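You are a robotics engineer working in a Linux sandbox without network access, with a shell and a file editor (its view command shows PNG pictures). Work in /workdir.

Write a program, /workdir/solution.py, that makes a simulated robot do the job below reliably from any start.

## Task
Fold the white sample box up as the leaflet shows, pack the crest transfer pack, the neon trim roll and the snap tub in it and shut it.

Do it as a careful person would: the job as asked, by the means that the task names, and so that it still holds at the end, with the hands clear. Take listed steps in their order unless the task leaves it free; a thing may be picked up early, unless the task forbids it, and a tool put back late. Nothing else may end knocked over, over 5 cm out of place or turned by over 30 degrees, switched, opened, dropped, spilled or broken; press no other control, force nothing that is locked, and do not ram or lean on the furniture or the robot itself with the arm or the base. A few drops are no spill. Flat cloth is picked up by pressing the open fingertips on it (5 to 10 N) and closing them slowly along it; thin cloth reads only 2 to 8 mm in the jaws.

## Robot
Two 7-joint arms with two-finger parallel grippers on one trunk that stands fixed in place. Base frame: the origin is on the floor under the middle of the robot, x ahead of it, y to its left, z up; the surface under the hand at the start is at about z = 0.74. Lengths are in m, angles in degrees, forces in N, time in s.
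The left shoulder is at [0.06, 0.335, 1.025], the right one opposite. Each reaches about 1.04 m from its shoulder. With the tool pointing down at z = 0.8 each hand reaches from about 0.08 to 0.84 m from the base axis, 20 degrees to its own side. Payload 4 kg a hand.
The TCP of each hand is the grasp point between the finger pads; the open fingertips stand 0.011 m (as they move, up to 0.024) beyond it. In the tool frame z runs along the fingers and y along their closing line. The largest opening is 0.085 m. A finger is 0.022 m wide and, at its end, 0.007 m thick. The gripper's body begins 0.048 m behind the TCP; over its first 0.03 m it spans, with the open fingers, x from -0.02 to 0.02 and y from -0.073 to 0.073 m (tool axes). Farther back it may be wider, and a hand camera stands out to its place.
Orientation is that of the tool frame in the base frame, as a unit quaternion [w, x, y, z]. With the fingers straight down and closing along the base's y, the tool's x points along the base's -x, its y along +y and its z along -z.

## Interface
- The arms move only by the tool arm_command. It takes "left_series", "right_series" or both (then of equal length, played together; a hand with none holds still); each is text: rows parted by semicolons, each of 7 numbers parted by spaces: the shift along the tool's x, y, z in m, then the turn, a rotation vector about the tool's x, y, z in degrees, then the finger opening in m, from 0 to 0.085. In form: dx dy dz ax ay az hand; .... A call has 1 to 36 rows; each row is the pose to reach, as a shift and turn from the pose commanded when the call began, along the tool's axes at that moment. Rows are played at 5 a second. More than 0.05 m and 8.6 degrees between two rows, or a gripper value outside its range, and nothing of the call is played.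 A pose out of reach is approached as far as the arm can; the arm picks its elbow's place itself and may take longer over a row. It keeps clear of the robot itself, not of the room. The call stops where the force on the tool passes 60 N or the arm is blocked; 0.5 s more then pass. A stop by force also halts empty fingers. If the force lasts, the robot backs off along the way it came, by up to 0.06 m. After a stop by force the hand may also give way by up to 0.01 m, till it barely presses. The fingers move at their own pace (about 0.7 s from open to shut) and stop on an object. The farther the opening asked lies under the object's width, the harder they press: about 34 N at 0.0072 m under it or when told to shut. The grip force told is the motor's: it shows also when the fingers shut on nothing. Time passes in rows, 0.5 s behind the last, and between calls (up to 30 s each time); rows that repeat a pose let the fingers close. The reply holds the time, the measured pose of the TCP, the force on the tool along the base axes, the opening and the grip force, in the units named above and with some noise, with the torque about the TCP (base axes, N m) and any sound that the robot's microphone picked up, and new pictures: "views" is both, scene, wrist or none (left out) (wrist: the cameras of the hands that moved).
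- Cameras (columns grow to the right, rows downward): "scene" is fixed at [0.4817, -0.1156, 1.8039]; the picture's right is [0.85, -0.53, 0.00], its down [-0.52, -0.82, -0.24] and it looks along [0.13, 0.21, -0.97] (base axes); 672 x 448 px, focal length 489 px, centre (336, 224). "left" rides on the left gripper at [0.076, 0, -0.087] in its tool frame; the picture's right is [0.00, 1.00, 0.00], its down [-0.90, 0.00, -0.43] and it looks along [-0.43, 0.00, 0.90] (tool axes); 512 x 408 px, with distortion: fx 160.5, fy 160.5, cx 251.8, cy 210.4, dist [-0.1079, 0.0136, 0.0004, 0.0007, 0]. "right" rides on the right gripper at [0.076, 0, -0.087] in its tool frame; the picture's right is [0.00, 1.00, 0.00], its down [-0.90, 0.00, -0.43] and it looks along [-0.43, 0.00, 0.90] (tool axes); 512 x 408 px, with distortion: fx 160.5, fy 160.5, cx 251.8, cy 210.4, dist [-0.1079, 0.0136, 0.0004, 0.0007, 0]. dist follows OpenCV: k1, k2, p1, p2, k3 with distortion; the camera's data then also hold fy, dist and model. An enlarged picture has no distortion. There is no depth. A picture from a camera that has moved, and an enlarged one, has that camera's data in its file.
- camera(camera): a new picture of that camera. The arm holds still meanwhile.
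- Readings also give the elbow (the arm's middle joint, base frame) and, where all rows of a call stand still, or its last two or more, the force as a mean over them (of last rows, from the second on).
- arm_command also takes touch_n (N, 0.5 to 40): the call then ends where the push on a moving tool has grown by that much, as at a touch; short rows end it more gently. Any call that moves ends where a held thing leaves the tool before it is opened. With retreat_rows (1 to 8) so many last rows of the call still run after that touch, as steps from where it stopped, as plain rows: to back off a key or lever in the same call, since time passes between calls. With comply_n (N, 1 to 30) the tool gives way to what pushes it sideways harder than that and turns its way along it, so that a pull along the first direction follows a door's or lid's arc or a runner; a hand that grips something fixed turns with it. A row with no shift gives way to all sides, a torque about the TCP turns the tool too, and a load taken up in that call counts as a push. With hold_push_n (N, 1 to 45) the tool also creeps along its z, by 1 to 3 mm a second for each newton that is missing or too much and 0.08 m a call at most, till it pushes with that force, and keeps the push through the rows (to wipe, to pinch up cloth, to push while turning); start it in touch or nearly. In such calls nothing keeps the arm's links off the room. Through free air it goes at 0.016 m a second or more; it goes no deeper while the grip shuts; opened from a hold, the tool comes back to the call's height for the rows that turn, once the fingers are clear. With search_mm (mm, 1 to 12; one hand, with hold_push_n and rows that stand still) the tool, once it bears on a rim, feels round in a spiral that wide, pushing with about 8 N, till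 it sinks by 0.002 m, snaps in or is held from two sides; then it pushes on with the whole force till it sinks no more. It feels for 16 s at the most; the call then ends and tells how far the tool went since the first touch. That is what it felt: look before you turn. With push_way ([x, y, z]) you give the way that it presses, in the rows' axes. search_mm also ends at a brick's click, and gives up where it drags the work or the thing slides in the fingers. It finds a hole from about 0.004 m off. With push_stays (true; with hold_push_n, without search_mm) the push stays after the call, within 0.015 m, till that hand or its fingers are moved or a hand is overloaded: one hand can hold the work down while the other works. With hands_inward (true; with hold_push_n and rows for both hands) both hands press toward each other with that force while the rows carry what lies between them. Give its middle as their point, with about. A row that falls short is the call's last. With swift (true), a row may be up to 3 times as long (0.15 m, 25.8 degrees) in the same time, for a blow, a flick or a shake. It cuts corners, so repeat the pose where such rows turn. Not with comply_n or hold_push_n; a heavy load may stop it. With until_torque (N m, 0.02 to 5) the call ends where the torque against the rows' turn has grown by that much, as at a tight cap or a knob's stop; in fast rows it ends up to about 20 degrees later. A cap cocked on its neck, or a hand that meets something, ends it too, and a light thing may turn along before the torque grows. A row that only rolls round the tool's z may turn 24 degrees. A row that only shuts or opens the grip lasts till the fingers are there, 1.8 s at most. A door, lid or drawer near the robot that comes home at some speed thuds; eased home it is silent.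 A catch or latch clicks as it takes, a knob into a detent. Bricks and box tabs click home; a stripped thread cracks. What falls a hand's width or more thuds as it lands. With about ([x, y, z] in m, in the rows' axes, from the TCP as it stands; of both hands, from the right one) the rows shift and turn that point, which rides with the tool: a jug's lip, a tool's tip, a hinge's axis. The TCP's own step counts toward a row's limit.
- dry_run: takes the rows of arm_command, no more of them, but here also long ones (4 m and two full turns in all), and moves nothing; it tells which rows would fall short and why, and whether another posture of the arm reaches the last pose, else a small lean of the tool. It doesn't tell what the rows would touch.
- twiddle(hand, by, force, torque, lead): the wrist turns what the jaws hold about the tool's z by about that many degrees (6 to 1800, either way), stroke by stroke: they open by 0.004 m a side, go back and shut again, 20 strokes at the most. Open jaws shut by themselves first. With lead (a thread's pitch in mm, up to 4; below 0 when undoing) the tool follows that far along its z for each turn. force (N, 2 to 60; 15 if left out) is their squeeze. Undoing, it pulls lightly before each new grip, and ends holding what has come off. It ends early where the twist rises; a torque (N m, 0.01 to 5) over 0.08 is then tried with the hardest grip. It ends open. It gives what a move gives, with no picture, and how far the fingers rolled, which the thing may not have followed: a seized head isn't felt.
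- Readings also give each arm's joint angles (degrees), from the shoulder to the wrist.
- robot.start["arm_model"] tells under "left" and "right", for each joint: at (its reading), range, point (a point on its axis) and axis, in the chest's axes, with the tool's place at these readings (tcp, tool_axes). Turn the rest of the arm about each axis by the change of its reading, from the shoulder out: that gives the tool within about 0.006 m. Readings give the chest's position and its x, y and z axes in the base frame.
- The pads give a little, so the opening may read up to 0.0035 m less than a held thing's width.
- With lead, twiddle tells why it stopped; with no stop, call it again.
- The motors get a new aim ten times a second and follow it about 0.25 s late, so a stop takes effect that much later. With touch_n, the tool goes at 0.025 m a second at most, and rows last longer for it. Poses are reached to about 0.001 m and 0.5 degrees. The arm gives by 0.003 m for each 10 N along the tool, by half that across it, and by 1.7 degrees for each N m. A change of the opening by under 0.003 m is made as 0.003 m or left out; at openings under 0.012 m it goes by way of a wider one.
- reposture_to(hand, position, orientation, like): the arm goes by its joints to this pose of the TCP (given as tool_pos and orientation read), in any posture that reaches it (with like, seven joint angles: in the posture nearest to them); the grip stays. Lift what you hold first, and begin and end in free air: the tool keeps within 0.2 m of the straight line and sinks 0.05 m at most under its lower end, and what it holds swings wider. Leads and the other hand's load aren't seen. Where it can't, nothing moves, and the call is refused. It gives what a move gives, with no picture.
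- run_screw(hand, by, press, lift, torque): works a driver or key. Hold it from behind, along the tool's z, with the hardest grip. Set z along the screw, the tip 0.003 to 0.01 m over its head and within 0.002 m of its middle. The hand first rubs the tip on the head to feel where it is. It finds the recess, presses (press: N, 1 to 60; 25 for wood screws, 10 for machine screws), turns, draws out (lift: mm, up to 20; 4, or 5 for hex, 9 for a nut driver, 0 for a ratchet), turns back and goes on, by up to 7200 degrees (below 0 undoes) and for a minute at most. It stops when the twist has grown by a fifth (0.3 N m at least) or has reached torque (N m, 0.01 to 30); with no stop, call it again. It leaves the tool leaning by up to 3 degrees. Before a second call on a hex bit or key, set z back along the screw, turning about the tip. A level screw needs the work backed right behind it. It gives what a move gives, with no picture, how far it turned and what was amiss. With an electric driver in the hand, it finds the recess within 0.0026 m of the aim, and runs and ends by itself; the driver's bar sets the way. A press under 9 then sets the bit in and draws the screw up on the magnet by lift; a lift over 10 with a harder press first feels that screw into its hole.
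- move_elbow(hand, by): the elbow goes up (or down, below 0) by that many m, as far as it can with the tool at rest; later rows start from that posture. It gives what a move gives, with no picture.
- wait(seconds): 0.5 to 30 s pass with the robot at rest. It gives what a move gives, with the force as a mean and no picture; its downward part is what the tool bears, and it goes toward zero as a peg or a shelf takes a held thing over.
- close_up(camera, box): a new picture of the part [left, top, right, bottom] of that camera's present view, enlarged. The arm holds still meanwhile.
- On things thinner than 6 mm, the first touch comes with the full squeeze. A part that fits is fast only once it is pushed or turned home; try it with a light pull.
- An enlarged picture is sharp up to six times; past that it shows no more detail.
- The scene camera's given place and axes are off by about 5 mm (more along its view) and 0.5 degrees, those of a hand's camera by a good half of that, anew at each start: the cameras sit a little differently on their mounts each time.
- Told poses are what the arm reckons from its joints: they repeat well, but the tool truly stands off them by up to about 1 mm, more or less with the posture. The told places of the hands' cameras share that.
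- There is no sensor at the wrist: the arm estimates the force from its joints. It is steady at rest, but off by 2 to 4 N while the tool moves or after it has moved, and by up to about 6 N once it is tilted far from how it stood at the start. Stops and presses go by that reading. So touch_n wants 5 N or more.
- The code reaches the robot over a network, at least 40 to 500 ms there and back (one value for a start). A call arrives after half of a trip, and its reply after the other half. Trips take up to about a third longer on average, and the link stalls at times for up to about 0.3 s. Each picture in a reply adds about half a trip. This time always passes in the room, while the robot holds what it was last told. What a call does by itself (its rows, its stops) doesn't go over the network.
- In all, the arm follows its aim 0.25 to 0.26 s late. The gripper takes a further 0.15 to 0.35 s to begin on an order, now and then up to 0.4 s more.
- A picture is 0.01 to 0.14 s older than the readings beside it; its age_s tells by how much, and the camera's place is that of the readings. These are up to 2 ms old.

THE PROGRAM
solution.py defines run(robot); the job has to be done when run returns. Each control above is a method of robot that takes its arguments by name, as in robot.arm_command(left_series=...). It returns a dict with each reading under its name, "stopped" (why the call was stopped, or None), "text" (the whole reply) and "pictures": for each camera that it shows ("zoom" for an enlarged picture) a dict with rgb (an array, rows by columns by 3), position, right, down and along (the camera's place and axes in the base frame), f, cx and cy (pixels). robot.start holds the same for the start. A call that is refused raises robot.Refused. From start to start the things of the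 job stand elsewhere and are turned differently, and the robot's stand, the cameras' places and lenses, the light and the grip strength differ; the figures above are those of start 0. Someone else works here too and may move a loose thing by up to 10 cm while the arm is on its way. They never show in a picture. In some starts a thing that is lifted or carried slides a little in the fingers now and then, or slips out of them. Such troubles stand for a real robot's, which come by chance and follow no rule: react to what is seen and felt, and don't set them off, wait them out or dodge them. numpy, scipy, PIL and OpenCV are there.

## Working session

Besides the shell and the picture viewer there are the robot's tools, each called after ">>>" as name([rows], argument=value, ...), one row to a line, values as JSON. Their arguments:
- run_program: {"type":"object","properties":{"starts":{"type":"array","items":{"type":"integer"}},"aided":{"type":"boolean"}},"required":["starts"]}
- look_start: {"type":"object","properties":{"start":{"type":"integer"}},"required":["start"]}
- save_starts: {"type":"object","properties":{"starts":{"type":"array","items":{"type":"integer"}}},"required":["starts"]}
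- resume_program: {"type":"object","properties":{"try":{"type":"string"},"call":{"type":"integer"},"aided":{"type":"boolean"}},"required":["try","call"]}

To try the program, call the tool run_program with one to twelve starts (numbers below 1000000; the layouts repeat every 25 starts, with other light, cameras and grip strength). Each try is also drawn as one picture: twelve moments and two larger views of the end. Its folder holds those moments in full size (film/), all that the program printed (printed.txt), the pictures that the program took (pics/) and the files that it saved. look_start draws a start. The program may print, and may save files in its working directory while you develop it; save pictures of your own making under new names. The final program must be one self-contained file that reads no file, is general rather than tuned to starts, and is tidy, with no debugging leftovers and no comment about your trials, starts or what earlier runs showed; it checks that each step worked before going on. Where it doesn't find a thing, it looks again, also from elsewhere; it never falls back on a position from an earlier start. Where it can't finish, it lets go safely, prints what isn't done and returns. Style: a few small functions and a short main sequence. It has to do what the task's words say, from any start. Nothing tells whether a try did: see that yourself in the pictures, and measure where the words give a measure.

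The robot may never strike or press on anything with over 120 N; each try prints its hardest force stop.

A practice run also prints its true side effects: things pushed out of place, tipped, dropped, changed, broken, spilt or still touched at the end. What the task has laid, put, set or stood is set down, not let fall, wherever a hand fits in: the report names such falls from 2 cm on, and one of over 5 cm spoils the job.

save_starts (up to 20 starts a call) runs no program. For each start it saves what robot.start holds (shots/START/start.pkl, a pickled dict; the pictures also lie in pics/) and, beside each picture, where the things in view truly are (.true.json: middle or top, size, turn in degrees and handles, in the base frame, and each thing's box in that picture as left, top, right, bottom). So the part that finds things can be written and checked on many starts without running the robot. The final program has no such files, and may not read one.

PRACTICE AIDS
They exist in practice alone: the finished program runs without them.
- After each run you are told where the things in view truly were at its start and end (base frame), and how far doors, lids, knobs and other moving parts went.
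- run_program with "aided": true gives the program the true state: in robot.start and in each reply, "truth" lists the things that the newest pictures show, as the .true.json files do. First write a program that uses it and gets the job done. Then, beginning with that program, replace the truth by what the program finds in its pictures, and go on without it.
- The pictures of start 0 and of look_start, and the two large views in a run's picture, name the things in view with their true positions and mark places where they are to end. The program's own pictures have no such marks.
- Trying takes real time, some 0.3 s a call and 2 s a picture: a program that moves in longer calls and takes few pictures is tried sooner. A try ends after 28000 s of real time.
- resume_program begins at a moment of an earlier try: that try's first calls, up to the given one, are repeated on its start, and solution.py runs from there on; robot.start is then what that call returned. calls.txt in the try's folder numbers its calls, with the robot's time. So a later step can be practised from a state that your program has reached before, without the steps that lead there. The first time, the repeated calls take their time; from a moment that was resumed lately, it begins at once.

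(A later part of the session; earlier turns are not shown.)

>>> run_program(starts=[50,51,52,53,54,58,60,61,62,64], aided=true)

```text
start 50: the program ran to its end; ended at 625 s after 290 calls; force stops 0; side effects: none; picture: runs/086_start50/film.png
truly, at the start (base frame, m): white sample box middle [0.612, -0.028, 0.741], turned -17.0 degrees; crest transfer pack middle [0.583, 0.423, 0.751], turned 141.0 degrees; white sample box inside top [0.613, -0.026, 0.743], turned -17.0 degrees; neon trim roll middle [0.572, -0.278, 0.752], turned 64.0 degrees; snap tub middle [0.714, -0.339, 0.755], turned -26.0 degrees; white sample box left back ear middle [0.537, 0.105, 0.741], turned to 0.0 degrees (shut 90.0, open 0.0); white sample box left lid wing middle [0.576, 0.202, 0.741], turned to 0.0 degrees (shut 90.0, open 0.0); white sample box back wall middle [0.643, 0.074, 0.741], turned to -0.0 degrees (shut 90.0, open 0.0); white sample box left side middle [0.506, 0.004, 0.741], turned to 0.0 degrees (shut 90.0, open 0.0); white sample box lid middle [0.671, 0.17, 0.741], turned to 0.0 degrees (shut 90.0, open 0.0); white sample box inner wall middle [0.566, -0.181, 0.741], turned to 0.0 degrees (shut 90.0, open 0.0); white sample box wall top middle [0.574, -0.155, 0.741], turned to -0.0 degrees (shut 90.0, open 0.0); white sample box lid flap middle [0.699, 0.262, 0.741], turned to 0.0 degrees (shut 90.0, open 0.0); white sample box front wall middle [0.582, -0.129, 0.741], turned to -0.0 degrees (shut 90.0, open 0.0); white sample box right front ear middle [0.687, -0.162, 0.741], turned to -0.0 degrees (shut 90.0, open 0.0); white sample box left front ear middle [0.475, -0.099, 0.741], turned to -0.0 degrees (shut 90.0, open 0.0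)
truly, at the end (base frame, m): white sample box middle [0.553, -0.058, 0.741], turned 0.0 degrees; white sample box wall top middle [0.553, -0.136, 0.79], turned to 90.0 degrees (shut 90.0, open 0.0); white sample box front wall middle [0.553, -0.14, 0.766], turned to 89.4 degrees (shut 90.0, open 0.0); white sample box lid flap middle [0.553, -0.128, 0.772], turned to 87.5 degrees (shut 90.0, open 0.0); white sample box lid middle [0.553, -0.051, 0.79], turned to 92.0 degrees (shut 90.0, open 0.0); white sample box right lid wing middle [0.635, -0.054, 0.772], turned to 90.4 degrees (shut 90.0, open 0.0); white sample box left side middle [0.466, -0.058, 0.766], turned to 89.2 degrees (shut 90.0, open 0.0); white sample box right side middle [0.64, -0.057, 0.766], turned to 89.2 degrees (shut 90.0, open 0.0); white sample box back wall middle [0.552, 0.025, 0.766], turned to 87.3 degrees (shut 90.0, open 0.0); white sample box right back ear middle [0.612, 0.021, 0.766], turned to 89.4 degrees (shut 90.0, open 0.0)
truly, parts that move: white sample box left back ear turns from 90 (shut) to 0 (open) degrees: 0 at the start, -28.2 to 151 on the way, 89.4 at the end; white sample box left lid wing turns from 90 (shut) to 0 (open) degrees: 0 at the start, -0.2 to 156.2 on the way, 91.9 at the end; white sample box back wall turns from 90 (shut) to 0 (open) degrees: -0 at the start, -0.1 to 90.5 on the way, 87.3 at the end; white sample box left side turns from 90 (shut) to 0 (open) degrees: 0 at the start, -0.4 to 146.8 on the way, 89.2 at the end; white sample box lid turns from 90 (shut) to 0 (open) degrees: 0 at the start, 0 to 92 on the way, 92 at the end; white sample box inner wall turns from 90 (shut) to 0 (open) degrees: 0 at the start, 0 to 108.9 on the way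, 89.2 at the end; white sample box wall top turns from 90 (shut) to 0 (open) degrees: -0 at the start, -0 to 97.7 on the way, 90 at the end; white sample box lid flap turns from 90 (shut) to 0 (open) degrees: 0 at the start, 0 to 104.3 on the way, 87.5 at the end
DONE t=625

start 51: the program ran to its end; ended at 650 s after 291 calls; force stops 0; side effects: none; picture: runs/086_start51/film.png
truly, at the start (base frame, m): white sample box middle [0.644, -0.083, 0.741], turned -9.0 degrees; crest transfer pack middle [0.708, 0.399, 0.751], turned -19.0 degrees; white sample box inside top [0.644, -0.082, 0.743], turned -9.0 degrees; neon trim roll middle [0.573, -0.354, 0.752], turned 98.0 degrees; snap tub middle [0.631, -0.435, 0.755], turned 90.0 degrees; white sample box left lid wing middle [0.577, 0.139, 0.741], turned to 0.0 degrees (shut 90.0, open 0.0); white sample box left back ear middle [0.551, 0.038, 0.741], turned to 0.0 degrees (shut 90.0, open 0.0); white sample box lid middle [0.676, 0.12, 0.741], turned to 0.0 degrees (shut 90.0, open 0.0); white sample box back wall middle [0.66, 0.021, 0.741], turned to -0.0 degrees (shut 90.0, open 0.0); white sample box lid flap middle [0.691, 0.215, 0.741], turned to 0.0 degrees (shut 90.0, open 0.0); white sample box left side middle [0.535, -0.066, 0.741], turned to 0.0 degrees (shut 90.0, open 0.0); white sample box left front ear middle [0.518, -0.172, 0.741], turned to -0.0 degrees (shut 90.0, open 0.0); white sample box right lid wing middle [0.776, 0.108, 0.741], turned to 0.0 degrees (shut 90.0, open 0.0); white sample box inner wall middle [0.619, -0.242, 0.741], turned to 0.0 degrees (shut 90.0, open 0.0); white sample box wall top middle [0.623, -0.215, 0.741], turned to -0.0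 degrees (shut 90.0, open 0.0); white sample box right back ear middle [0.769, 0.003, 0.741], turned to 0.0 degrees (shut 90.0, open 0.0)
truly, at the end (base frame, m): white sample box middle [0.56, -0.048, 0.741], turned 0.0 degrees; white sample box inside top [0.56, -0.047, 0.743], turned 0.0 degrees; white sample box wall top middle [0.56, -0.127, 0.79], turned to 90.6 degrees (shut 90.0, open 0.0); white sample box front wall middle [0.56, -0.13, 0.766], turned to 89.4 degrees (shut 90.0, open 0.0); white sample box lid flap middle [0.56, -0.118, 0.772], turned to 87.6 degrees (shut 90.0, open 0.0); white sample box lid middle [0.56, -0.041, 0.791], turned to 91.9 degrees (shut 90.0, open 0.0); white sample box right lid wing middle [0.641, -0.044, 0.772], turned to 91.1 degrees (shut 90.0, open 0.0); white sample box left lid wing middle [0.478, -0.045, 0.772], turned to 91.2 degrees (shut 90.0, open 0.0); white sample box right side middle [0.647, -0.048, 0.766], turned to 89.3 degrees (shut 90.0, open 0.0); white sample box left side middle [0.473, -0.049, 0.766], turned to 89.3 degrees (shut 90.0, open 0.0); white sample box back wall middle [0.56, 0.034, 0.766], turned to 87.3 degrees (shut 90.0, open 0.0); white sample box right back ear middle [0.619, 0.03, 0.766], turned to 89.4 degrees (shut 90.0, open 0.0)
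truly, parts that move: white sample box left lid wing turns from 90 (shut) to 0 (open) degrees: 0 at the start, 0 to 154.8 on the way, 91.2 at the end; white sample box left back ear turns from 90 (shut) to 0 (open) degrees: 0 at the start, -28.3 to 150.5 on the way, 89.4 at the end; white sample box lid turns from 90 (shut) to 0 (open) degrees: 0 at the start, 0 to 91.9 on the way, 91.9 at the end; white sample box back wall turns from 90 (shut) to 0 (open) degrees: -0 at the start, -0.1 to 90.5 on the way, 87.3 at the end; white sample box lid flap turns from 90 (shut) to 0 (open) degrees: 0 at the start, 0 to 101.2 on the way, 87.6 at the end; white sample box left side turns from 90 (shut) to 0 (open) degrees: 0 at the start, 0 to 146.8 on the way, 89.3 at the end; white sample box left front ear turns from 90 (shut) to 0 (open) degrees: -0 at the start, -28.3 to 155.9 on the way, 89.6 at the end; white sample box right lid wing turns from 90 (shut) to 0 (open) degrees: 0 at the start, 0 to 154.8 on the way, 91.1 at the end
DONE t=650

start 52: the program ran to its end; ended at 676 s after 271 calls; force stops 0; side effects: none; picture: runs/086_start52/film.png
truly, at the start (base frame, m): white sample box middle [0.657, -0.123, 0.741], turned 9.0 degrees; crest transfer pack middle [0.693, 0.358, 0.751], turned 170.0 degrees; white sample box inside top [0.657, -0.121, 0.743], turned 9.0 degrees; neon trim roll middle [0.57, -0.357, 0.752], turned 67.0 degrees; snap tub middle [0.668, -0.386, 0.755], turned -66.0 degrees; white sample box left front ear middle [0.565, -0.247, 0.741], turned to -0.0 degrees (shut 90.0, open 0.0); white sample box left side middle [0.548, -0.141, 0.741], turned to 0.0 degrees (shut 90.0, open 0.0); white sample box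 left lid wing middle [0.524, 0.067, 0.741], turned to 0.0 degrees (shut 90.0, open 0.0); white sample box wall top middle [0.678, -0.254, 0.741], turned to -0.0 degrees (shut 90.0, open 0.0); white sample box front wall middle [0.674, -0.227, 0.741], turned to -0.0 degrees (shut 90.0, open 0.0); white sample box inner wall middle [0.683, -0.281, 0.741], turned to 0.0 degrees (shut 90.0, open 0.0); white sample box lid flap middle [0.608, 0.175, 0.741], turned to 0.0 degrees (shut 90.0, open 0.0); white sample box left back ear middle [0.531, -0.037, 0.741], turned to 0.0 degrees (shut 90.0, open 0.0); white sample box lid middle [0.624, 0.081, 0.741], turned to 0.0 degrees (shut 90.0, open 0.0); white sample box back wall middle [0.64, -0.019, 0.741], turned to -0.0 degrees (shut 90.0, open 0.0); white sample box right lid wing middle [0.722, 0.1, 0.741], turned to 0.0 degrees (shut 90.0, open 0.0)
truly, at the end (base frame, m): white sample box middle [0.561, -0.056, 0.741], turned 2.0 degrees; white sample box inside top [0.56, -0.055, 0.743], turned 2.0 degrees; white sample box wall top middle [0.563, -0.135, 0.79], turned to 90.2 degrees (shut 90.0, open 0.0); white sample box front wall middle [0.563, -0.138, 0.766], turned to 89.4 degrees (shut 90.0, open 0.0); white sample box inner wall middle [0.562, -0.131, 0.766], turned to 88.9 degrees (shut 90.0, open 0.0); white sample box lid flap middle [0.562, -0.127, 0.77], turned to 87.1 degrees (shut 90.0, open 0.0); white sample box lid middle [0.56, -0.049, 0.79], turned to 92.5 degrees (shut 90.0, open 0.0); white sample box right lid wing middle [0.642, -0.05, 0.771], turned to 90.2 degrees (shut 90.0, open 0.0); white sample box left lid wing middle [0.479, -0.055, 0.771], turned to 92.8 degrees (shut 90.0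, open 0.0); white sample box right side middle [0.647, -0.054, 0.766], turned to 89.2 degrees (shut 90.0, open 0.0); white sample box left side middle [0.474, -0.059, 0.766], turned to 89.2 degrees (shut 90.0, open 0.0); white sample box back wall middle [0.558, 0.026, 0.766], turned to 87.3 degrees (shut 90.0, open 0.0); white sample box right back ear middle [0.618, 0.024, 0.766], turned to 89.4 degrees (shut 90.0, open 0.0)
truly, parts that move: white sample box left front ear turns from 90 (shut) to 0 (open) degrees: -0 at the start, -27.9 to 154.7 on the way, 89.6 at the end; white sample box left side turns from 90 (shut) to 0 (open) degrees: 0 at the start, 0 to 146.7 on the way, 89.2 at the end; white sample box left lid wing turns from 90 (shut) to 0 (open) degrees: 0 at the start, 0 to 157.5 on the way, 92.8 at the end; white sample box wall top turns from 90 (shut) to 0 (open) degrees: -0 at the start, -0 to 97.7 on the way, 90.2 at the end; white sample box front wall turns from 90 (shut) to 0 (open) degrees: -0 at the start, -0 to 90.6 on the way, 89.4 at the end; white sample box inner wall turns from 90 (shut) to 0 (open) degrees: 0 at the start, 0 to 107.6 on the way, 88.9 at the end; white sample box lid flap turns from 90 (shut) to 0 (open) degrees: 0 at the start, 0 to 99.8 on the way, 87.1 at the end; white sample box left back ear turns from 90 (shut) to 0 (open) degrees: 0 at the start, -27.9 to 151 on the way, 89.4 at the end
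DONE t=676

start 53: the program ran to its end; ended at 631 s after 280 calls; force stops 0; side effects: none; picture: runs/086_start53/film.png
truly, at the start (base frame, m): white sample box middle [0.624, -0.032, 0.741], turned -10.0 degrees; crest transfer pack middle [0.802, 0.441, 0.751], turned -87.0 degrees; white sample box inside top [0.624, -0.03, 0.743], turned -10.0 degrees; neon trim roll middle [0.698, -0.383, 0.752], turned -7.0 degrees; snap tub middle [0.505, -0.323, 0.755], turned -106.0 degrees; white sample box left back ear middle [0.532, 0.091, 0.741], turned to 0.0 degrees (shut 90.0, open 0.0); white sample box left lid wing middle [0.56, 0.192, 0.741], turned to 0.0 degrees (shut 90.0, open 0.0); white sample box back wall middle [0.641, 0.073, 0.741], turned to -0.0 degrees (shut 90.0, open 0.0); white sample box left side middle [0.514, -0.013, 0.741], turned to 0.0 degrees (shut 90.0, open 0.0); white sample box lid middle [0.658, 0.172, 0.741], turned to 0.0 degrees (shut 90.0, open 0.0); white sample box left front ear middle [0.497, -0.119, 0.741], turned to -0.0 degrees (shut 90.0, open 0.0); white sample box inner wall middle [0.597, -0.189, 0.741], turned to 0.0 degrees (shut 90.0, open 0.0); white sample box wall top middle [0.601, -0.163, 0.741], turned to -0.0 degrees (shut 90.0, open 0.0); white sample box front wall middle [0.606, -0.136, 0.741], turned to -0.0 degrees (shut 90.0, open 0.0); white sample box lid flap middle [0.674, 0.266, 0.741], turned to 0.0 degrees (shut 90.0, open 0.0); white sample box right back ear middle [0.75, 0.054, 0.741], turned to 0.0 degrees (shut 90.0, open 0.0)
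truly, at the end (base frame, m): white sample box inside top [0.552, -0.056, 0.743], turned 0.0 degrees; white sample box wall top middle [0.551, -0.136, 0.79], turned to 90.4 degrees (shut 90.0, open 0.0); white sample box front wall middle [0.551, -0.14, 0.766], turned to 89.4 degrees (shut 90.0, open 0.0); white sample box lid flap middle [0.552, -0.128, 0.772], turned to 87.6 degrees (shut 90.0, open 0.0); white sample box inner wall middle [0.551, -0.132, 0.766], turned to 88.7 degrees (shut 90.0, open 0.0); white sample box lid middle [0.552, -0.051, 0.791], turned to 91.8 degrees (shut 90.0, open 0.0); white sample box right lid wing middle [0.633, -0.054, 0.772], turned to 91.1 degrees (shut 90.0, open 0.0); white sample box left lid wing middle [0.471, -0.054, 0.772], turned to 92.8 degrees (shut 90.0, open 0.0); white sample box right side middle [0.639, -0.058, 0.766], turned to 89.3 degrees (shut 90.0, open 0.0); white sample box left side middle [0.465, -0.058, 0.766], turned to 89.3 degrees (shut 90.0, open 0.0); white sample box back wall middle [0.552, 0.025, 0.766], turned to 87.3 degrees (shut 90.0, open 0.0); white sample box right back ear middle [0.612, 0.021, 0.766], turned to 89.4 degrees (shut 90.0, open 0.0)
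truly, parts that move: white sample box left back ear turns from 90 (shut) to 0 (open) degrees: 0 at the start, -27.9 to 151.4 on the way, 89.4 at the end; white sample box left lid wing turns from 90 (shut) to 0 (open) degrees: 0 at the start, 0 to 157.2 on the way, 92.8 at the end; white sample box back wall turns from 90 (shut) to 0 (open) degrees: -0 at the start, -0.1 to 90.5 on the way, 87.3 at the end; white sample box left side turns from 90 (shut) to 0 (open) degrees: 0 at the start, -0.2 to 146.7 on the way, 89.3 at the end; white sample box lid turns from 90 (shut) to 0 (open) degrees: 0 at the start, 0 to 91.8 on the way, 91.8 at the end; white sample box left front ear turns from 90 (shut) to 0 (open) degrees: -0 at the start, -27.9 to 152.6 on the way, 89.6 at the end; white sample box inner wall turns from 90 (shut) to 0 (open) degrees: 0 at the start, 0 to 109 on the way, 88.7 at the end; white sample box wall top turns from 90 (shut) to 0 (open) degrees: -0 at the start, -0 to 97.3 on the way, 90.4 at the end
DONE t=631

start 54: the program ran to its end; ended at 606 s after 262 calls; force stops 0; side effects: none; picture: runs/086_start54/film.png
truly, at the start (base frame, m): white sample box middle [0.623, -0.027, 0.741], turned -3.0 degrees; crest transfer pack middle [0.646, 0.374, 0.751], turned 122.0 degrees; white sample box inside top [0.623, -0.025, 0.743], turned -3.0 degrees; neon trim roll middle [0.701, -0.276, 0.752], turned -178.0 degrees; snap tub middle [0.622, -0.385, 0.755], turned 4.0 degrees; white sample box left lid wing middle [0.535, 0.188, 0.741], turned to 0.0 degrees (shut 90.0, open 0.0); white sample box left back ear middle [0.519, 0.085, 0.741], turned to 0.0 degrees (shut 90.0, open 0.0); white sample box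 lid middle [0.635, 0.179, 0.741], turned to 0.0 degrees (shut 90.0, open 0.0); white sample box lid flap middle [0.641, 0.275, 0.741], turned to 0.0 degrees (shut 90.0, open 0.0); white sample box back wall middle [0.629, 0.079, 0.741], turned to -0.0 degrees (shut 90.0, open 0.0); white sample box inner wall middle [0.613, -0.186, 0.741], turned to 0.0 degrees (shut 90.0, open 0.0); white sample box wall top middle [0.615, -0.16, 0.741], turned to -0.0 degrees (shut 90.0, open 0.0); white sample box left side middle [0.512, -0.02, 0.741], turned to 0.0 degrees (shut 90.0, open 0.0); white sample box right lid wing middle [0.735, 0.176, 0.741], turned to 0.0 degrees (shut 90.0, open 0.0); white sample box left front ear middle [0.506, -0.127, 0.741], turned to -0.0 degrees (shut 90.0, open 0.0); white sample box front wall middle [0.617, -0.132, 0.741], turned to -0.0 degrees (shut 90.0, open 0.0)
truly, at the end (base frame, m): white sample box middle [0.548, -0.059, 0.741], turned -1.0 degrees; white sample box wall top middle [0.547, -0.138, 0.789], turned to 91.4 degrees (shut 90.0, open 0.0); white sample box front wall middle [0.547, -0.141, 0.766], turned to 89.4 degrees (shut 90.0, open 0.0); white sample box lid flap middle [0.547, -0.129, 0.773], turned to 87.9 degrees (shut 90.0, open 0.0); white sample box inner wall middle [0.547, -0.134, 0.766], turned to 87.8 degrees (shut 90.0, open 0.0); white sample box lid middle [0.548, -0.052, 0.791], turned to 91.5 degrees (shut 90.0, open 0.0); white sample box right lid wing middle [0.629, -0.057, 0.773], turned to 91.7 degrees (shut 90.0, open 0.0); white sample box left side middle [0.461, -0.058, 0.766], turned to 89.4 degrees (shut 90.0, open 0.0); white sample box right side middle [0.635, -0.061, 0.766],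 turned to 89.4 degrees (shut 90.0, open 0.0); white sample box back wall middle [0.549, 0.024, 0.766], turned to 87.3 degrees (shut 90.0, open 0.0); white sample box right back ear middle [0.609, 0.018, 0.766], turned to 89.4 degrees (shut 90.0, open 0.0); leaflet middle [0.953, 0.117, 0.873], turned -76.0 degrees
truly, parts that move: white sample box left lid wing turns from 90 (shut) to 0 (open) degrees: 0 at the start, 0 to 155.6 on the way, 91.9 at the end; white sample box left back ear turns from 90 (shut) to 0 (open) degrees: 0 at the start, -31 to 152.4 on the way, 89.4 at the end; white sample box lid turns from 90 (shut) to 0 (open) degrees: 0 at the start, 0 to 91.5 on the way, 91.5 at the end; white sample box lid flap turns from 90 (shut) to 0 (open) degrees: 0 at the start, 0 to 101.2 on the way, 87.9 at the end; white sample box back wall turns from 90 (shut) to 0 (open) degrees: -0 at the start, -0.1 to 90.5 on the way, 87.3 at the end; white sample box inner wall turns from 90 (shut) to 0 (open) degrees: 0 at the start, 0 to 107.8 on the way, 87.8 at the end; white sample box wall top turns from 90 (shut) to 0 (open) degrees: -0 at the start, -0 to 97.2 on the way, 91.4 at the end; white sample box left side turns from 90 (shut) to 0 (open) degrees: 0 at the start, -0.3 to 147.5 on the way, 89.4 at the end
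DONE t=606

start 58: the program ran to its end; ended at 665 s after 308 calls; force stops 0; side effects: none; picture: runs/086_start58/film.png
truly, at the start (base frame, m): white sample box middle [0.666, 0.034, 0.741], turned 8.0 degrees; crest transfer pack middle [0.814, 0.363, 0.751], turned -126.0 degrees; white sample box inside top [0.666, 0.036, 0.743], turned 8.0 degrees; neon trim roll middle [0.779, -0.227, 0.752], turned 66.0 degrees; snap tub middle [0.548, -0.215, 0.755], turned 140.0 degrees; white sample box left lid wing middle [0.538, 0.228, 0.741], turned to 0.0 degrees (shut 90.0, open 0.0); white sample box left back ear middle [0.542, 0.123, 0.741], turned to 0.0 degrees (shut 90.0, open 0.0); white sample box lid middle [0.638, 0.239, 0.741], turned to 0.0 degrees (shut 90.0, open 0.0); white sample box back wall middle [0.652, 0.139, 0.741], turned to -0.0 degrees (shut 90.0, open 0.0); white sample box lid flap middle [0.625, 0.334, 0.741], turned to 0.0 degrees (shut 90.0, open 0.0); white sample box left side middle [0.556, 0.019, 0.741], turned to 0.0 degrees (shut 90.0, open 0.0); white sample box right lid wing middle [0.737, 0.255, 0.741], turned to 0.0 degrees (shut 90.0, open 0.0); white sample box right back ear middle [0.761, 0.153, 0.741], turned to 0.0 degrees (shut 90.0, open 0.0); white sample box left front ear middle [0.571, -0.087, 0.741], turned to -0.0 degrees (shut 90.0, open 0.0); white sample box inner wall middle [0.688, -0.124, 0.741], turned to 0.0 degrees (shut 90.0, open 0.0); white sample box right side middle [0.776, 0.049, 0.741], turned to 0.0 degrees (shut 90.0, open 0.0)
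truly, at the end (base frame, m): white sample box middle [0.554, -0.057, 0.741], turned 1.0 degrees; white sample box wall top middle [0.555, -0.136, 0.789], turned to 90.9 degrees (shut 90.0, open 0.0); white sample box front wall middle [0.555, -0.139, 0.766], turned to 89.4 degrees (shut 90.0, open 0.0); white sample box lid flap middle [0.555, -0.128, 0.773], turned to 87.8 degrees (shut 90.0, open 0.0); white sample box inner wall middle [0.555, -0.132, 0.766], turned to 88.2 degrees (shut 90.0, open 0.0); white sample box lid middle [0.554, -0.05, 0.791], turned to 91.6 degrees (shut 90.0, open 0.0); white sample box right lid wing middle [0.636, -0.053, 0.773], turned to 90.8 degrees (shut 90.0, open 0.0); white sample box left lid wing middle [0.473, -0.054, 0.773], turned to 92.6 degrees (shut 90.0, open 0.0); white sample box right side middle [0.641, -0.056, 0.766], turned to 89.3 degrees (shut 90.0, open 0.0); white sample box left side middle [0.467, -0.058, 0.766], turned to 89.3 degrees (shut 90.0, open 0.0); white sample box back wall middle [0.553, 0.025, 0.766], turned to 87.3 degrees (shut 90.0, open 0.0); white sample box right back ear middle [0.613, 0.022, 0.766], turned to 89.4 degrees (shut 90.0, open 0.0)
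truly, parts that move: white sample box left lid wing turns from 90 (shut) to 0 (open) degrees: 0 at the start, -0.1 to 157.3 on the way, 92.6 at the end; white sample box left back ear turns from 90 (shut) to 0 (open) degrees: 0 at the start, -32.9 to 149.7 on the way, 89.4 at the end; white sample box lid turns from 90 (shut) to 0 (open) degrees: 0 at the start, -0.1 to 91.6 on the way, 91.6 at the end; white sample box back wall turns from 90 (shut) to 0 (open) degrees: -0 at the start, -0.1 to 90.5 on the way, 87.3 at the end; white sample box lid flap turns from 90 (shut) to 0 (open) degrees: 0 at the start, 0 to 101.8 on the way, 87.8 at the end; white sample box left side turns from 90 (shut) to 0 (open) degrees: 0 at the start, -0.2 to 147.9 on the way, 89.3 at the end; white sample box right lid wing turns from 90 (shut) to 0 (open) degrees: 0 at the start, 0 to 154.1 on the way, 90.8 at the end; white sample box right back ear turns from 90 (shut) to 0 (open) degrees: 0 at the start, -24.9 to 151.4 on the way, 89.4 at the end
DONE t=665

start 60: the program ran to its end; ended at 715 s after 269 calls; force stops 0; side effects: none; picture: runs/086_start60/film.png
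truly, at the start (base frame, m): white sample box middle [0.619, 0.033, 0.741], turned 32.0 degrees; crest transfer pack middle [0.704, 0.32, 0.751], turned -79.0 degrees; white sample box inside top [0.618, 0.034, 0.743], turned 32.0 degrees; neon trim roll middle [0.689, -0.322, 0.752], turned 8.0 degrees; snap tub middle [0.715, -0.228, 0.755], turned 155.0 degrees; white sample box lid middle [0.509, 0.208, 0.741], turned to -0.0 degrees (shut 90.0, open 0.0); white sample box back wall middle [0.563, 0.122, 0.741], turned to -0.0 degrees (shut 90.0, open 0.0); white sample box left lid wing middle [0.422, 0.157, 0.741], turned to 0.0 degrees (shut 90.0, open 0.0); white sample box lid flap middle [0.458, 0.289, 0.741], turned to 0.0 degrees (shut 90.0, open 0.0); white sample box right lid wing middle [0.593, 0.264, 0.741], turned to 0.0 degrees (shut 90.0, open 0.0); white sample box left back ear middle [0.469, 0.063, 0.741], turned to 0.0 degrees (shut 90.0, open 0.0); white sample box right back ear middle [0.656, 0.181, 0.741], turned to 0.0 degrees (shut 90.0, open 0.0); white sample box left front ear middle [0.582, -0.117, 0.741], turned to -0.0 degrees (shut 90.0, open 0.0); white sample box left side middle [0.525, -0.026, 0.741], turned to 0.0 degrees (shut 90.0, open 0.0); white sample box right side middle [0.713, 0.092, 0.741], turned to -0.0 degrees (shut 90.0, open 0.0); white sample box inner wall middle [0.704, -0.103, 0.741], turned to -0.0 degrees (shut 90.0, open 0.0)
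truly, at the end (base frame, m): white sample box inside top [0.556, -0.042, 0.743], turned 1.0 degrees; white sample box wall top middle [0.557, -0.122, 0.789], turned to 91.0 degrees (shut 90.0, open 0.0); white sample box front wall middle [0.557, -0.125, 0.766], turned to 89.4 degrees (shut 90.0, open 0.0); white sample box inner wall middle [0.557, -0.118, 0.766], turned to 88.2 degrees (shut 90.0, open 0.0); white sample box lid flap middle [0.557, -0.114, 0.77], turned to 87.0 degrees (shut 90.0, open 0.0); white sample box lid middle [0.556, -0.036, 0.79], turned to 92.6 degrees (shut 90.0, open 0.0); white sample box left lid wing middle [0.475, -0.04, 0.771], turned to 92.9 degrees (shut 90.0, open 0.0); white sample box right lid wing middle [0.638, -0.039, 0.771], turned to 91.1 degrees (shut 90.0, open 0.0); white sample box right side middle [0.643, -0.043, 0.766], turned to 89.4 degrees (shut 90.0, open 0.0); white sample box left side middle [0.47, -0.045, 0.766], turned to 89.3 degrees (shut 90.0, open 0.0); white sample box back wall middle [0.555, 0.039, 0.766], turned to 87.4 degrees (shut 90.0, open 0.0); white sample box right back ear middle [0.615, 0.036, 0.766], turned to 89.4 degrees (shut 90.0, open 0.0)
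truly, parts that move: white sample box lid turns from 90 (shut) to 0 (open) degrees: -0 at the start, -0.1 to 92.6 on the way, 92.6 at the end; white sample box back wall turns from 90 (shut) to 0 (open) degrees: -0 at the start, -0 to 90.5 on the way, 87.4 at the end; white sample box left lid wing turns from 90 (shut) to 0 (open) degrees: 0 at the start, 0 to 157.4 on the way, 92.9 at the end; white sample box lid flap turns from 90 (shut) to 0 (open) degrees: 0 at the start, 0 to 99.5 on the way, 87 at the end; white sample box right lid wing turns from 90 (shut) to 0 (open) degrees: 0 at the start, 0 to 154.3 on the way, 91.1 at the end; white sample box left back ear turns from 90 (shut) to 0 (open) degrees: 0 at the start, -27.9 to 150.7 on the way, 89.4 at the end; white sample box right back ear turns from 90 (shut) to 0 (open) degrees: 0 at the start, -26.2 to 151.3 on the way, 89.4 at the end; white sample box left front ear turns from 90 (shut) to 0 (open) degrees: -0 at the start, -27.9 to 157.4 on the way, 89.6 at the end
DONE t=715

start 61: the program ran to its end; ended at 657 s after 267 calls; force stops 0; side effects: none; picture: runs/086_start61/film.png
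truly, at the start (base frame, m): white sample box middle [0.589, -0.119, 0.741], turned 2.0 degrees; crest transfer pack middle [0.791, 0.294, 0.751], turned 89.0 degrees; white sample box inside top [0.589, -0.117, 0.743], turned 2.0 degrees; neon trim roll middle [0.747, -0.404, 0.752], turned -88.0 degrees; snap tub middle [0.637, -0.332, 0.755], turned -104.0 degrees; white sample box left lid wing middle [0.482, 0.087, 0.741], turned to 0.0 degrees (shut 90.0, open 0.0); white sample box lid flap middle [0.58, 0.183, 0.741], turned to 0.0 degrees (shut 90.0, open 0.0); white sample box lid middle [0.583, 0.087, 0.741], turned to 0.0 degrees (shut 90.0, open 0.0); white sample box back wall middle [0.586, -0.013, 0.741], turned to -0.0 degrees (shut 90.0, open 0.0); white sample box left back ear middle [0.475, -0.017, 0.741], turned to 0.0 degrees (shut 90.0, open 0.0); white sample box right lid wing middle [0.683, 0.093, 0.741], turned to 0.0 degrees (shut 90.0, open 0.0); white sample box inner wall middle [0.594, -0.279, 0.741], turned to 0.0 degrees (shut 90.0, open 0.0); white sample box wall top middle [0.593, -0.252, 0.741], turned to -0.0 degrees (shut 90.0, open 0.0); white sample box left front ear middle [0.482, -0.23, 0.741], turned to -0.0 degrees (shut 90.0, open 0.0); white sample box front wall middle [0.592, -0.225, 0.741], turned to -0.0 degrees (shut 90.0, open 0.0); white sample box right back ear middle [0.696, -0.01, 0.741], turned to 0.0 degrees (shut 90.0, open 0.0)
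truly, at the end (base frame, m): white sample box middle [0.568, -0.055, 0.741], turned 2.0 degrees; white sample box inside top [0.567, -0.053, 0.743], turned 2.0 degrees; white sample box wall top middle [0.57, -0.133, 0.79], turned to 89.3 degrees (shut 90.0, open 0.0); white sample box front wall middle [0.57, -0.136, 0.766], turned to 89.4 degrees (shut 90.0, open 0.0); white sample box lid flap middle [0.57, -0.125, 0.772], turned to 87.5 degrees (shut 90.0, open 0.0); white sample box inner wall middle [0.57, -0.129, 0.766], turned to 89.8 degrees (shut 90.0, open 0.0); white sample box lid middle [0.567, -0.047, 0.79], turned to 92.0 degrees (shut 90.0, open 0.0); white sample box left lid wing middle [0.486, -0.053, 0.772], turned to 91.6 degrees (shut 90.0, open 0.0); white sample box right lid wing middle [0.649, -0.048, 0.772], turned to 90.9 degrees (shut 90.0, open 0.0); white sample box left side middle [0.481, -0.057, 0.766], turned to 89.2 degrees (shut 90.0, open 0.0); white sample box right side middle [0.654, -0.052, 0.766], turned to 89.2 degrees (shut 90.0, open 0.0); white sample box back wall middle [0.565, 0.028, 0.766], turned to 87.3 degrees (shut 90.0, open 0.0); white sample box right back ear middle [0.625, 0.026, 0.766], turned to 89.4 degrees (shut 90.0, open 0.0)
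truly, parts that move: white sample box left lid wing turns from 90 (shut) to 0 (open) degrees: 0 at the start, 0 to 155.2 on the way, 91.6 at the end; white sample box lid flap turns from 90 (shut) to 0 (open) degrees: 0 at the start, 0 to 102.1 on the way, 87.5 at the end; white sample box lid turns from 90 (shut) to 0 (open) degrees: 0 at the start, 0 to 92 on the way, 92 at the end; white sample box back wall turns from 90 (shut) to 0 (open) degrees: -0 at the start, -0.1 to 90.5 on the way, 87.3 at the end; white sample box left back ear turns from 90 (shut) to 0 (open) degrees: 0 at the start, -27.9 to 150.9 on the way, 89.4 at the end; white sample box right lid wing turns from 90 (shut) to 0 (open) degrees: 0 at the start, 0 to 154.1 on the way, 90.9 at the end; white sample box inner wall turns from 90 (shut) to 0 (open) degrees: 0 at the start, 0 to 108.7 on the way, 89.8 at the end; white sample box wall top turns from 90 (shut) to 0 (open) degrees: -0 at the start, -0 to 97.5 on the way, 89.3 at the end
DONE t=657

start 62: the program ran to its end; ended at 675 s after 287 calls; force stops 0; side effects: none; picture: runs/086_start62/film.png
truly, at the start (base frame, m): white sample box middle [0.636, -0.099, 0.741], turned 27.0 degrees; crest transfer pack middle [0.848, 0.213, 0.751], turned -66.0 degrees; white sample box inside top [0.635, -0.098, 0.743], turned 27.0 degrees; neon trim roll middle [0.772, -0.321, 0.752], turned 28.0 degrees; snap tub middle [0.617, -0.335, 0.755], turned 152.0 degrees; white sample box left lid wing middle [0.451, 0.041, 0.741], turned to 0.0 degrees (shut 90.0, open 0.0); white sample box lid middle [0.541, 0.084, 0.741], turned to -0.0 degrees (shut 90.0, open 0.0); white sample box lid flap middle [0.497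, 0.169, 0.741], turned to 0.0 degrees (shut 90.0, open 0.0); white sample box left back ear middle [0.49, -0.056, 0.741], turned to 0.0 degrees (shut 90.0, open 0.0); white sample box back wall middle [0.588, -0.005, 0.741], turned to -0.0 degrees (shut 90.0, open 0.0); white sample box left front ear middle [0.587, -0.245, 0.741], turned to -0.0 degrees (shut 90.0, open 0.0); white sample box right lid wing middle [0.629, 0.133, 0.741], turned to 0.0 degrees (shut 90.0, open 0.0); white sample box left side middle [0.538, -0.15, 0.741], turned to 0.0 degrees (shut 90.0, open 0.0); white sample box right back ear middle [0.686, 0.045, 0.741], turned to 0.0 degrees (shut 90.0, open 0.0); white sample box front wall middle [0.685, -0.193, 0.741], turned to -0.0 degrees (shut 90.0, open 0.0); white sample box wall top middle [0.697, -0.218, 0.741], turned to -0.0 degrees (shut 90.0, open 0.0)
truly, at the end (base frame, m): white sample box middle [0.554, -0.056, 0.741], turned 2.0 degrees; white sample box wall top middle [0.557, -0.134, 0.79], turned to 89.8 degrees (shut 90.0, open 0.0); white sample box front wall middle [0.557, -0.137, 0.766], turned to 89.4 degrees (shut 90.0, open 0.0); white sample box lid flap middle [0.557, -0.126, 0.772], turned to 87.6 degrees (shut 90.0, open 0.0); white sample box lid middle [0.554, -0.048, 0.791], turned to 91.9 degrees (shut 90.0, open 0.0); white sample box right lid wing middle [0.636, -0.049, 0.772], turned to 90.8 degrees (shut 90.0, open 0.0); white sample box left side middle [0.468, -0.058, 0.766], turned to 89.2 degrees (shut 90.0, open 0.0); white sample box right side middle [0.641, -0.053, 0.766], turned to 89.2 degrees (shut 90.0, open 0.0); white sample box back wall middle [0.552, 0.027, 0.766], turned to 87.3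 degrees (shut 90.0, open 0.0); white sample box right back ear middle [0.612, 0.025, 0.766], turned to 89.4 degrees (shut 90.0, open 0.0)
truly, parts that move: white sample box left lid wing turns from 90 (shut) to 0 (open) degrees: 0 at the start, -0.1 to 155.6 on the way, 91.6 at the end; white sample box lid turns from 90 (shut) to 0 (open) degrees: -0 at the start, -0.1 to 91.9 on the way, 91.9 at the end; white sample box lid flap turns from 90 (shut) to 0 (open) degrees: 0 at the start, 0 to 103.6 on the way, 87.6 at the end; white sample box left back ear turns from 90 (shut) to 0 (open) degrees: 0 at the start, -28 to 149.3 on the way, 89.4 at the end; white sample box back wall turns from 90 (shut) to 0 (open) degrees: -0 at the start, -0.1 to 90.5 on the way, 87.3 at the end; white sample box left front ear turns from 90 (shut) to 0 (open) degrees: -0 at the start, -28.1 to 157.9 on the way, 89.6 at the end; white sample box right lid wing turns from 90 (shut) to 0 (open) degrees: 0 at the start, 0 to 154.3 on the way, 90.8 at the end; white sample box left side turns from 90 (shut) to 0 (open) degrees: 0 at the start, -0.3 to 146.8 on the way, 89.2 at the end
DONE t=675

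start 64: the program ran to its end; ended at 631 s after 293 calls; force stops 0; side effects: none; picture: runs/086_start64/film.png
truly, at the start (base frame, m): white sample box middle [0.606, -0.034, 0.741], turned -27.0 degrees; crest transfer pack middle [0.766, 0.347, 0.751], turned -150.0 degrees; white sample box inside top [0.606, -0.033, 0.743], turned -27.0 degrees; neon trim roll middle [0.674, -0.323, 0.752], turned 136.0 degrees; snap tub middle [0.779, -0.311, 0.755], turned -48.0 degrees; white sample box inner wall middle [0.533, -0.177, 0.741], turned to 0.0 degrees (shut 90.0, open 0.0); white sample box wall top middle [0.545, -0.153, 0.741], turned to -0.0 degrees (shut 90.0, open 0.0); white sample box front wall middle [0.557, -0.129, 0.741], turned to -0.0 degrees (shut 90.0, open 0.0); white sample box left front ear middle [0.458, -0.08, 0.741], turned to -0.0 degrees (shut 90.0, open 0.0); white sample box right front ear middle [0.655, -0.18, 0.741], turned to -0.0 degrees (shut 90.0, open 0.0); white sample box left back ear middle [0.555, 0.109, 0.741], turned to 0.0 degrees (shut 90.0, open 0.0); white sample box left side middle [0.507, 0.016, 0.741], turned to 0.0 degrees (shut 90.0, open 0.0); white sample box left lid wing middle [0.612, 0.198, 0.741], turned to 0.0 degrees (shut 90.0, open 0.0); white sample box right side middle [0.704, -0.085, 0.741], turned to 0.0 degrees (shut 90.0, open 0.0); white sample box back wall middle [0.654, 0.06, 0.741], turned to -0.0 degrees (shut 90.0, open 0.0); white sample box lid middle [0.7, 0.149, 0.741], turned to 0.0 degrees (shut 90.0, open 0.0)
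truly, at the end (base frame, m): white sample box middle [0.552, -0.054, 0.741], turned -1.0 degrees; white sample box wall top middle [0.551, -0.133, 0.79], turned to 89.8 degrees (shut 90.0, open 0.0); white sample box front wall middle [0.551, -0.136, 0.766], turned to 89.4 degrees (shut 90.0, open 0.0); white sample box lid flap middle [0.551, -0.125, 0.772], turned to 87.7 degrees (shut 90.0, open 0.0); white sample box inner wall middle [0.551, -0.129, 0.766], turned to 89.3 degrees (shut 90.0, open 0.0); white sample box lid middle [0.552, -0.047, 0.791], turned to 91.7 degrees (shut 90.0, open 0.0); white sample box right lid wing middle [0.634, -0.052, 0.772], turned to 91.0 degrees (shut 90.0, open 0.0); white sample box left lid wing middle [0.471, -0.049, 0.772], turned to 92.4 degrees (shut 90.0, open 0.0); white sample box right side middle [0.639, -0.056, 0.766], turned to 89.2 degrees (shut 90.0, open 0.0); white sample box left side middle [0.465, -0.053, 0.766], turned to 89.2 degrees (shut 90.0, open 0.0); white sample box back wall middle [0.553, 0.028, 0.766], turned to 87.3 degrees (shut 90.0, open 0.0); white sample box right back ear middle [0.613, 0.023, 0.766], turned to 89.4 degrees (shut 90.0, open 0.0); leaflet middle [0.944, 0.138, 0.873], turned -95.0 degrees
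truly, parts that move: white sample box inner wall turns from 90 (shut) to 0 (open) degrees: 0 at the start, 0 to 108.9 on the way, 89.3 at the end; white sample box wall top turns from 90 (shut) to 0 (open) degrees: -0 at the start, -0 to 97.4 on the way, 89.8 at the end; white sample box front wall turns from 90 (shut) to 0 (open) degrees: -0 at the start, -0 to 90.6 on the way, 89.4 at the end; white sample box left front ear turns from 90 (shut) to 0 (open) degrees: -0 at the start, -29.1 to 155.5 on the way, 89.6 at the end; white sample box right front ear turns from 90 (shut) to 0 (open) degrees: -0 at the start, -25 to 153 on the way, 89.6 at the end; white sample box left back ear turns from 90 (shut) to 0 (open) degrees: 0 at the start, -29.1 to 150.7 on the way, 89.4 at the end; white sample box left side turns from 90 (shut) to 0 (open) degrees: 0 at the start, -0.2 to 147 on the way, 89.2 at the end; white sample box left lid wing turns from 90 (shut) to 0 (open) degrees: 0 at the start, -0.1 to 157.1 on the way, 92.4 at the end
DONE t=631
```

```bash
cd /workdir && python3 summ.py 086
```

```text
086_start50 table=30 cameras=35 blank=55 sides=62 ears=85 wall=82 edges=89 lid=38 all=82 lid=64
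    roll t=528 [589.5 -71.2] 0 t0 err [0.5 6.8]
    outlines ['-87.5', '-86.0']
086_start51 table=30 cameras=37 blank=33 sides=64 ears=86 wall=82 edges=93 lid=39 all=116 lid=65
    roll t=524 [595.2 -64. ] 0 t0 err [-0.8  6. ]
    t=542.2 ['deliver'] stopped in row 10 (right hand): the held thing left the tool; the comm
    outlines ['-86.5', '-85.5']
086_start52 table=32 cameras=41 blank=50 sides=66 ears=95 wall=88 edges=99 lid=43 all=88 lid=68
    roll t=572 [595.2 -73.5] 0 t0 err [-0.8  5.5]
    outlines ['-84.5', '-83.0']
086_start53 table=30 cameras=36 blank=33 sides=65 ears=86 wall=80 edges=92 lid=40 all=99 lid=65
    roll t=534 [587.3 -73.5] 0 t0 err [0.3 6.5]
    t=599.7 ['tuck_flap'] stopped in row 3 (left hand): the held thing left the tool; the comman
    outlines ['-86.5', '-87.0']
086_start54 table=32 cameras=36 blank=20 sides=63 ears=89 wall=81 edges=91 lid=40 all=85 lid=64
    roll t=509 [581.5 -76. ] 0 t0 err [-0.5  6. ]
    outlines ['-87.0', '-85.5']
086_start58 table=31 cameras=36 blank=57 sides=62 ears=85 wall=80 edges=92 lid=38 all=114 lid=64
    outlines ['-85.5', '-85.5']
086_start60 table=35 cameras=44 blank=43 sides=70 ears=99 wall=97 edges=105 lid=43 all=99 lid=73
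    t=351.5 ['roll_front_wall'] stopped in row 15 (right hand): the held thing left the tool; the comm
    t=353.6 ['roll_front_wall'] stopped in row 4 (right hand): the held thing left the tool; the comma
    roll t=601 [590.5 -60. ] 0 t0 err [-0.5  7. ]
    outlines ['-85.0', '-83.0']
086_start61 table=31 cameras=39 blank=20 sides=67 ears=93 wall=88 edges=99 lid=40 all=106 lid=68
    seen t=205 l n=152 569.8,-48.7,2.2 err -0.2,2.3,0.2
    roll t=554 [602.5 -67.9] 0 t0 err [-0.5  6.1]
    outlines ['-86.5', '-83.5']
086_start62 table=31 cameras=38 blank=35 sides=65 ears=94 wall=84 edges=94 lid=39 all=121 lid=67
    seen t=141 r n=112 553.4,-55.7,0.2 err 0.4,2.3,0.2 *fs 85/85
    seen t=170 r n=97 554.6,-55.5,0.2 err 0.6,2.5,0.2 *ns 87/86
    seen t=191 r n=109 555.4,-55.7,0.1 err 1.4,2.3,0.1 *ffe 90/91
    seen t=444 r n=110 556.3,-53.7,2.0 err 0.3,2.3,0.0 f 54/49
    roll t=574 [590.5 -70.5] 0 t0 err [-0.5  7.5]
    seen t=605 r n=88 554.9,-53.6,1.6 err 0.9,2.4,-0.4 *bw 38/36
    outlines ['-84.5', '-82.0']
086_start64 table=30 cameras=35 blank=33 sides=62 ears=84 wall=79 edges=90 lid=38 all=111 lid=63
    seen t=83 r n=169 562.6,-43.8,-6.0 err -1.4,2.2,1.0
    seen t=133 r n=120 554.7,-52.6,-1.4 err -0.3,2.4,0.6 *fs 85/85
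    seen t=160 r n=98 555.7,-52.5,-1.4 err -0.3,2.5,0.6 *ns 87/87
    seen t=178 r n=113 554.6,-52.4,-1.5 err -1.4,2.6,0.5 *ffe 90/90
    seen t=195 r n=115 556.5,-51.6,-0.6 err -1.5,2.4,0.4 *nfe 92/92
    seen t=250 r n=104 555.1,-51.7,-0.7 err -0.9,2.3,0.3
    seen t=416 r n=110 554.4,-52.4,-0.3 err 0.4,2.6,0.7
    seen t=452 r n=89 553.5,-52.4,-0.6 err -0.5,2.6,0.4 *bw 36/36
    t=473.8 ['deliver'] stopped in row 5 (left hand): the held thing left the tool; the comman
    roll t=520 [588.  -71.2] 0 t0 err [-1.   6.8]
    seen t=566 r n=87 552.9,-52.2,-0.6 err -0.1,2.8,0.4 *bw 36/36
    outlines ['-84.0', '-86.5']
```

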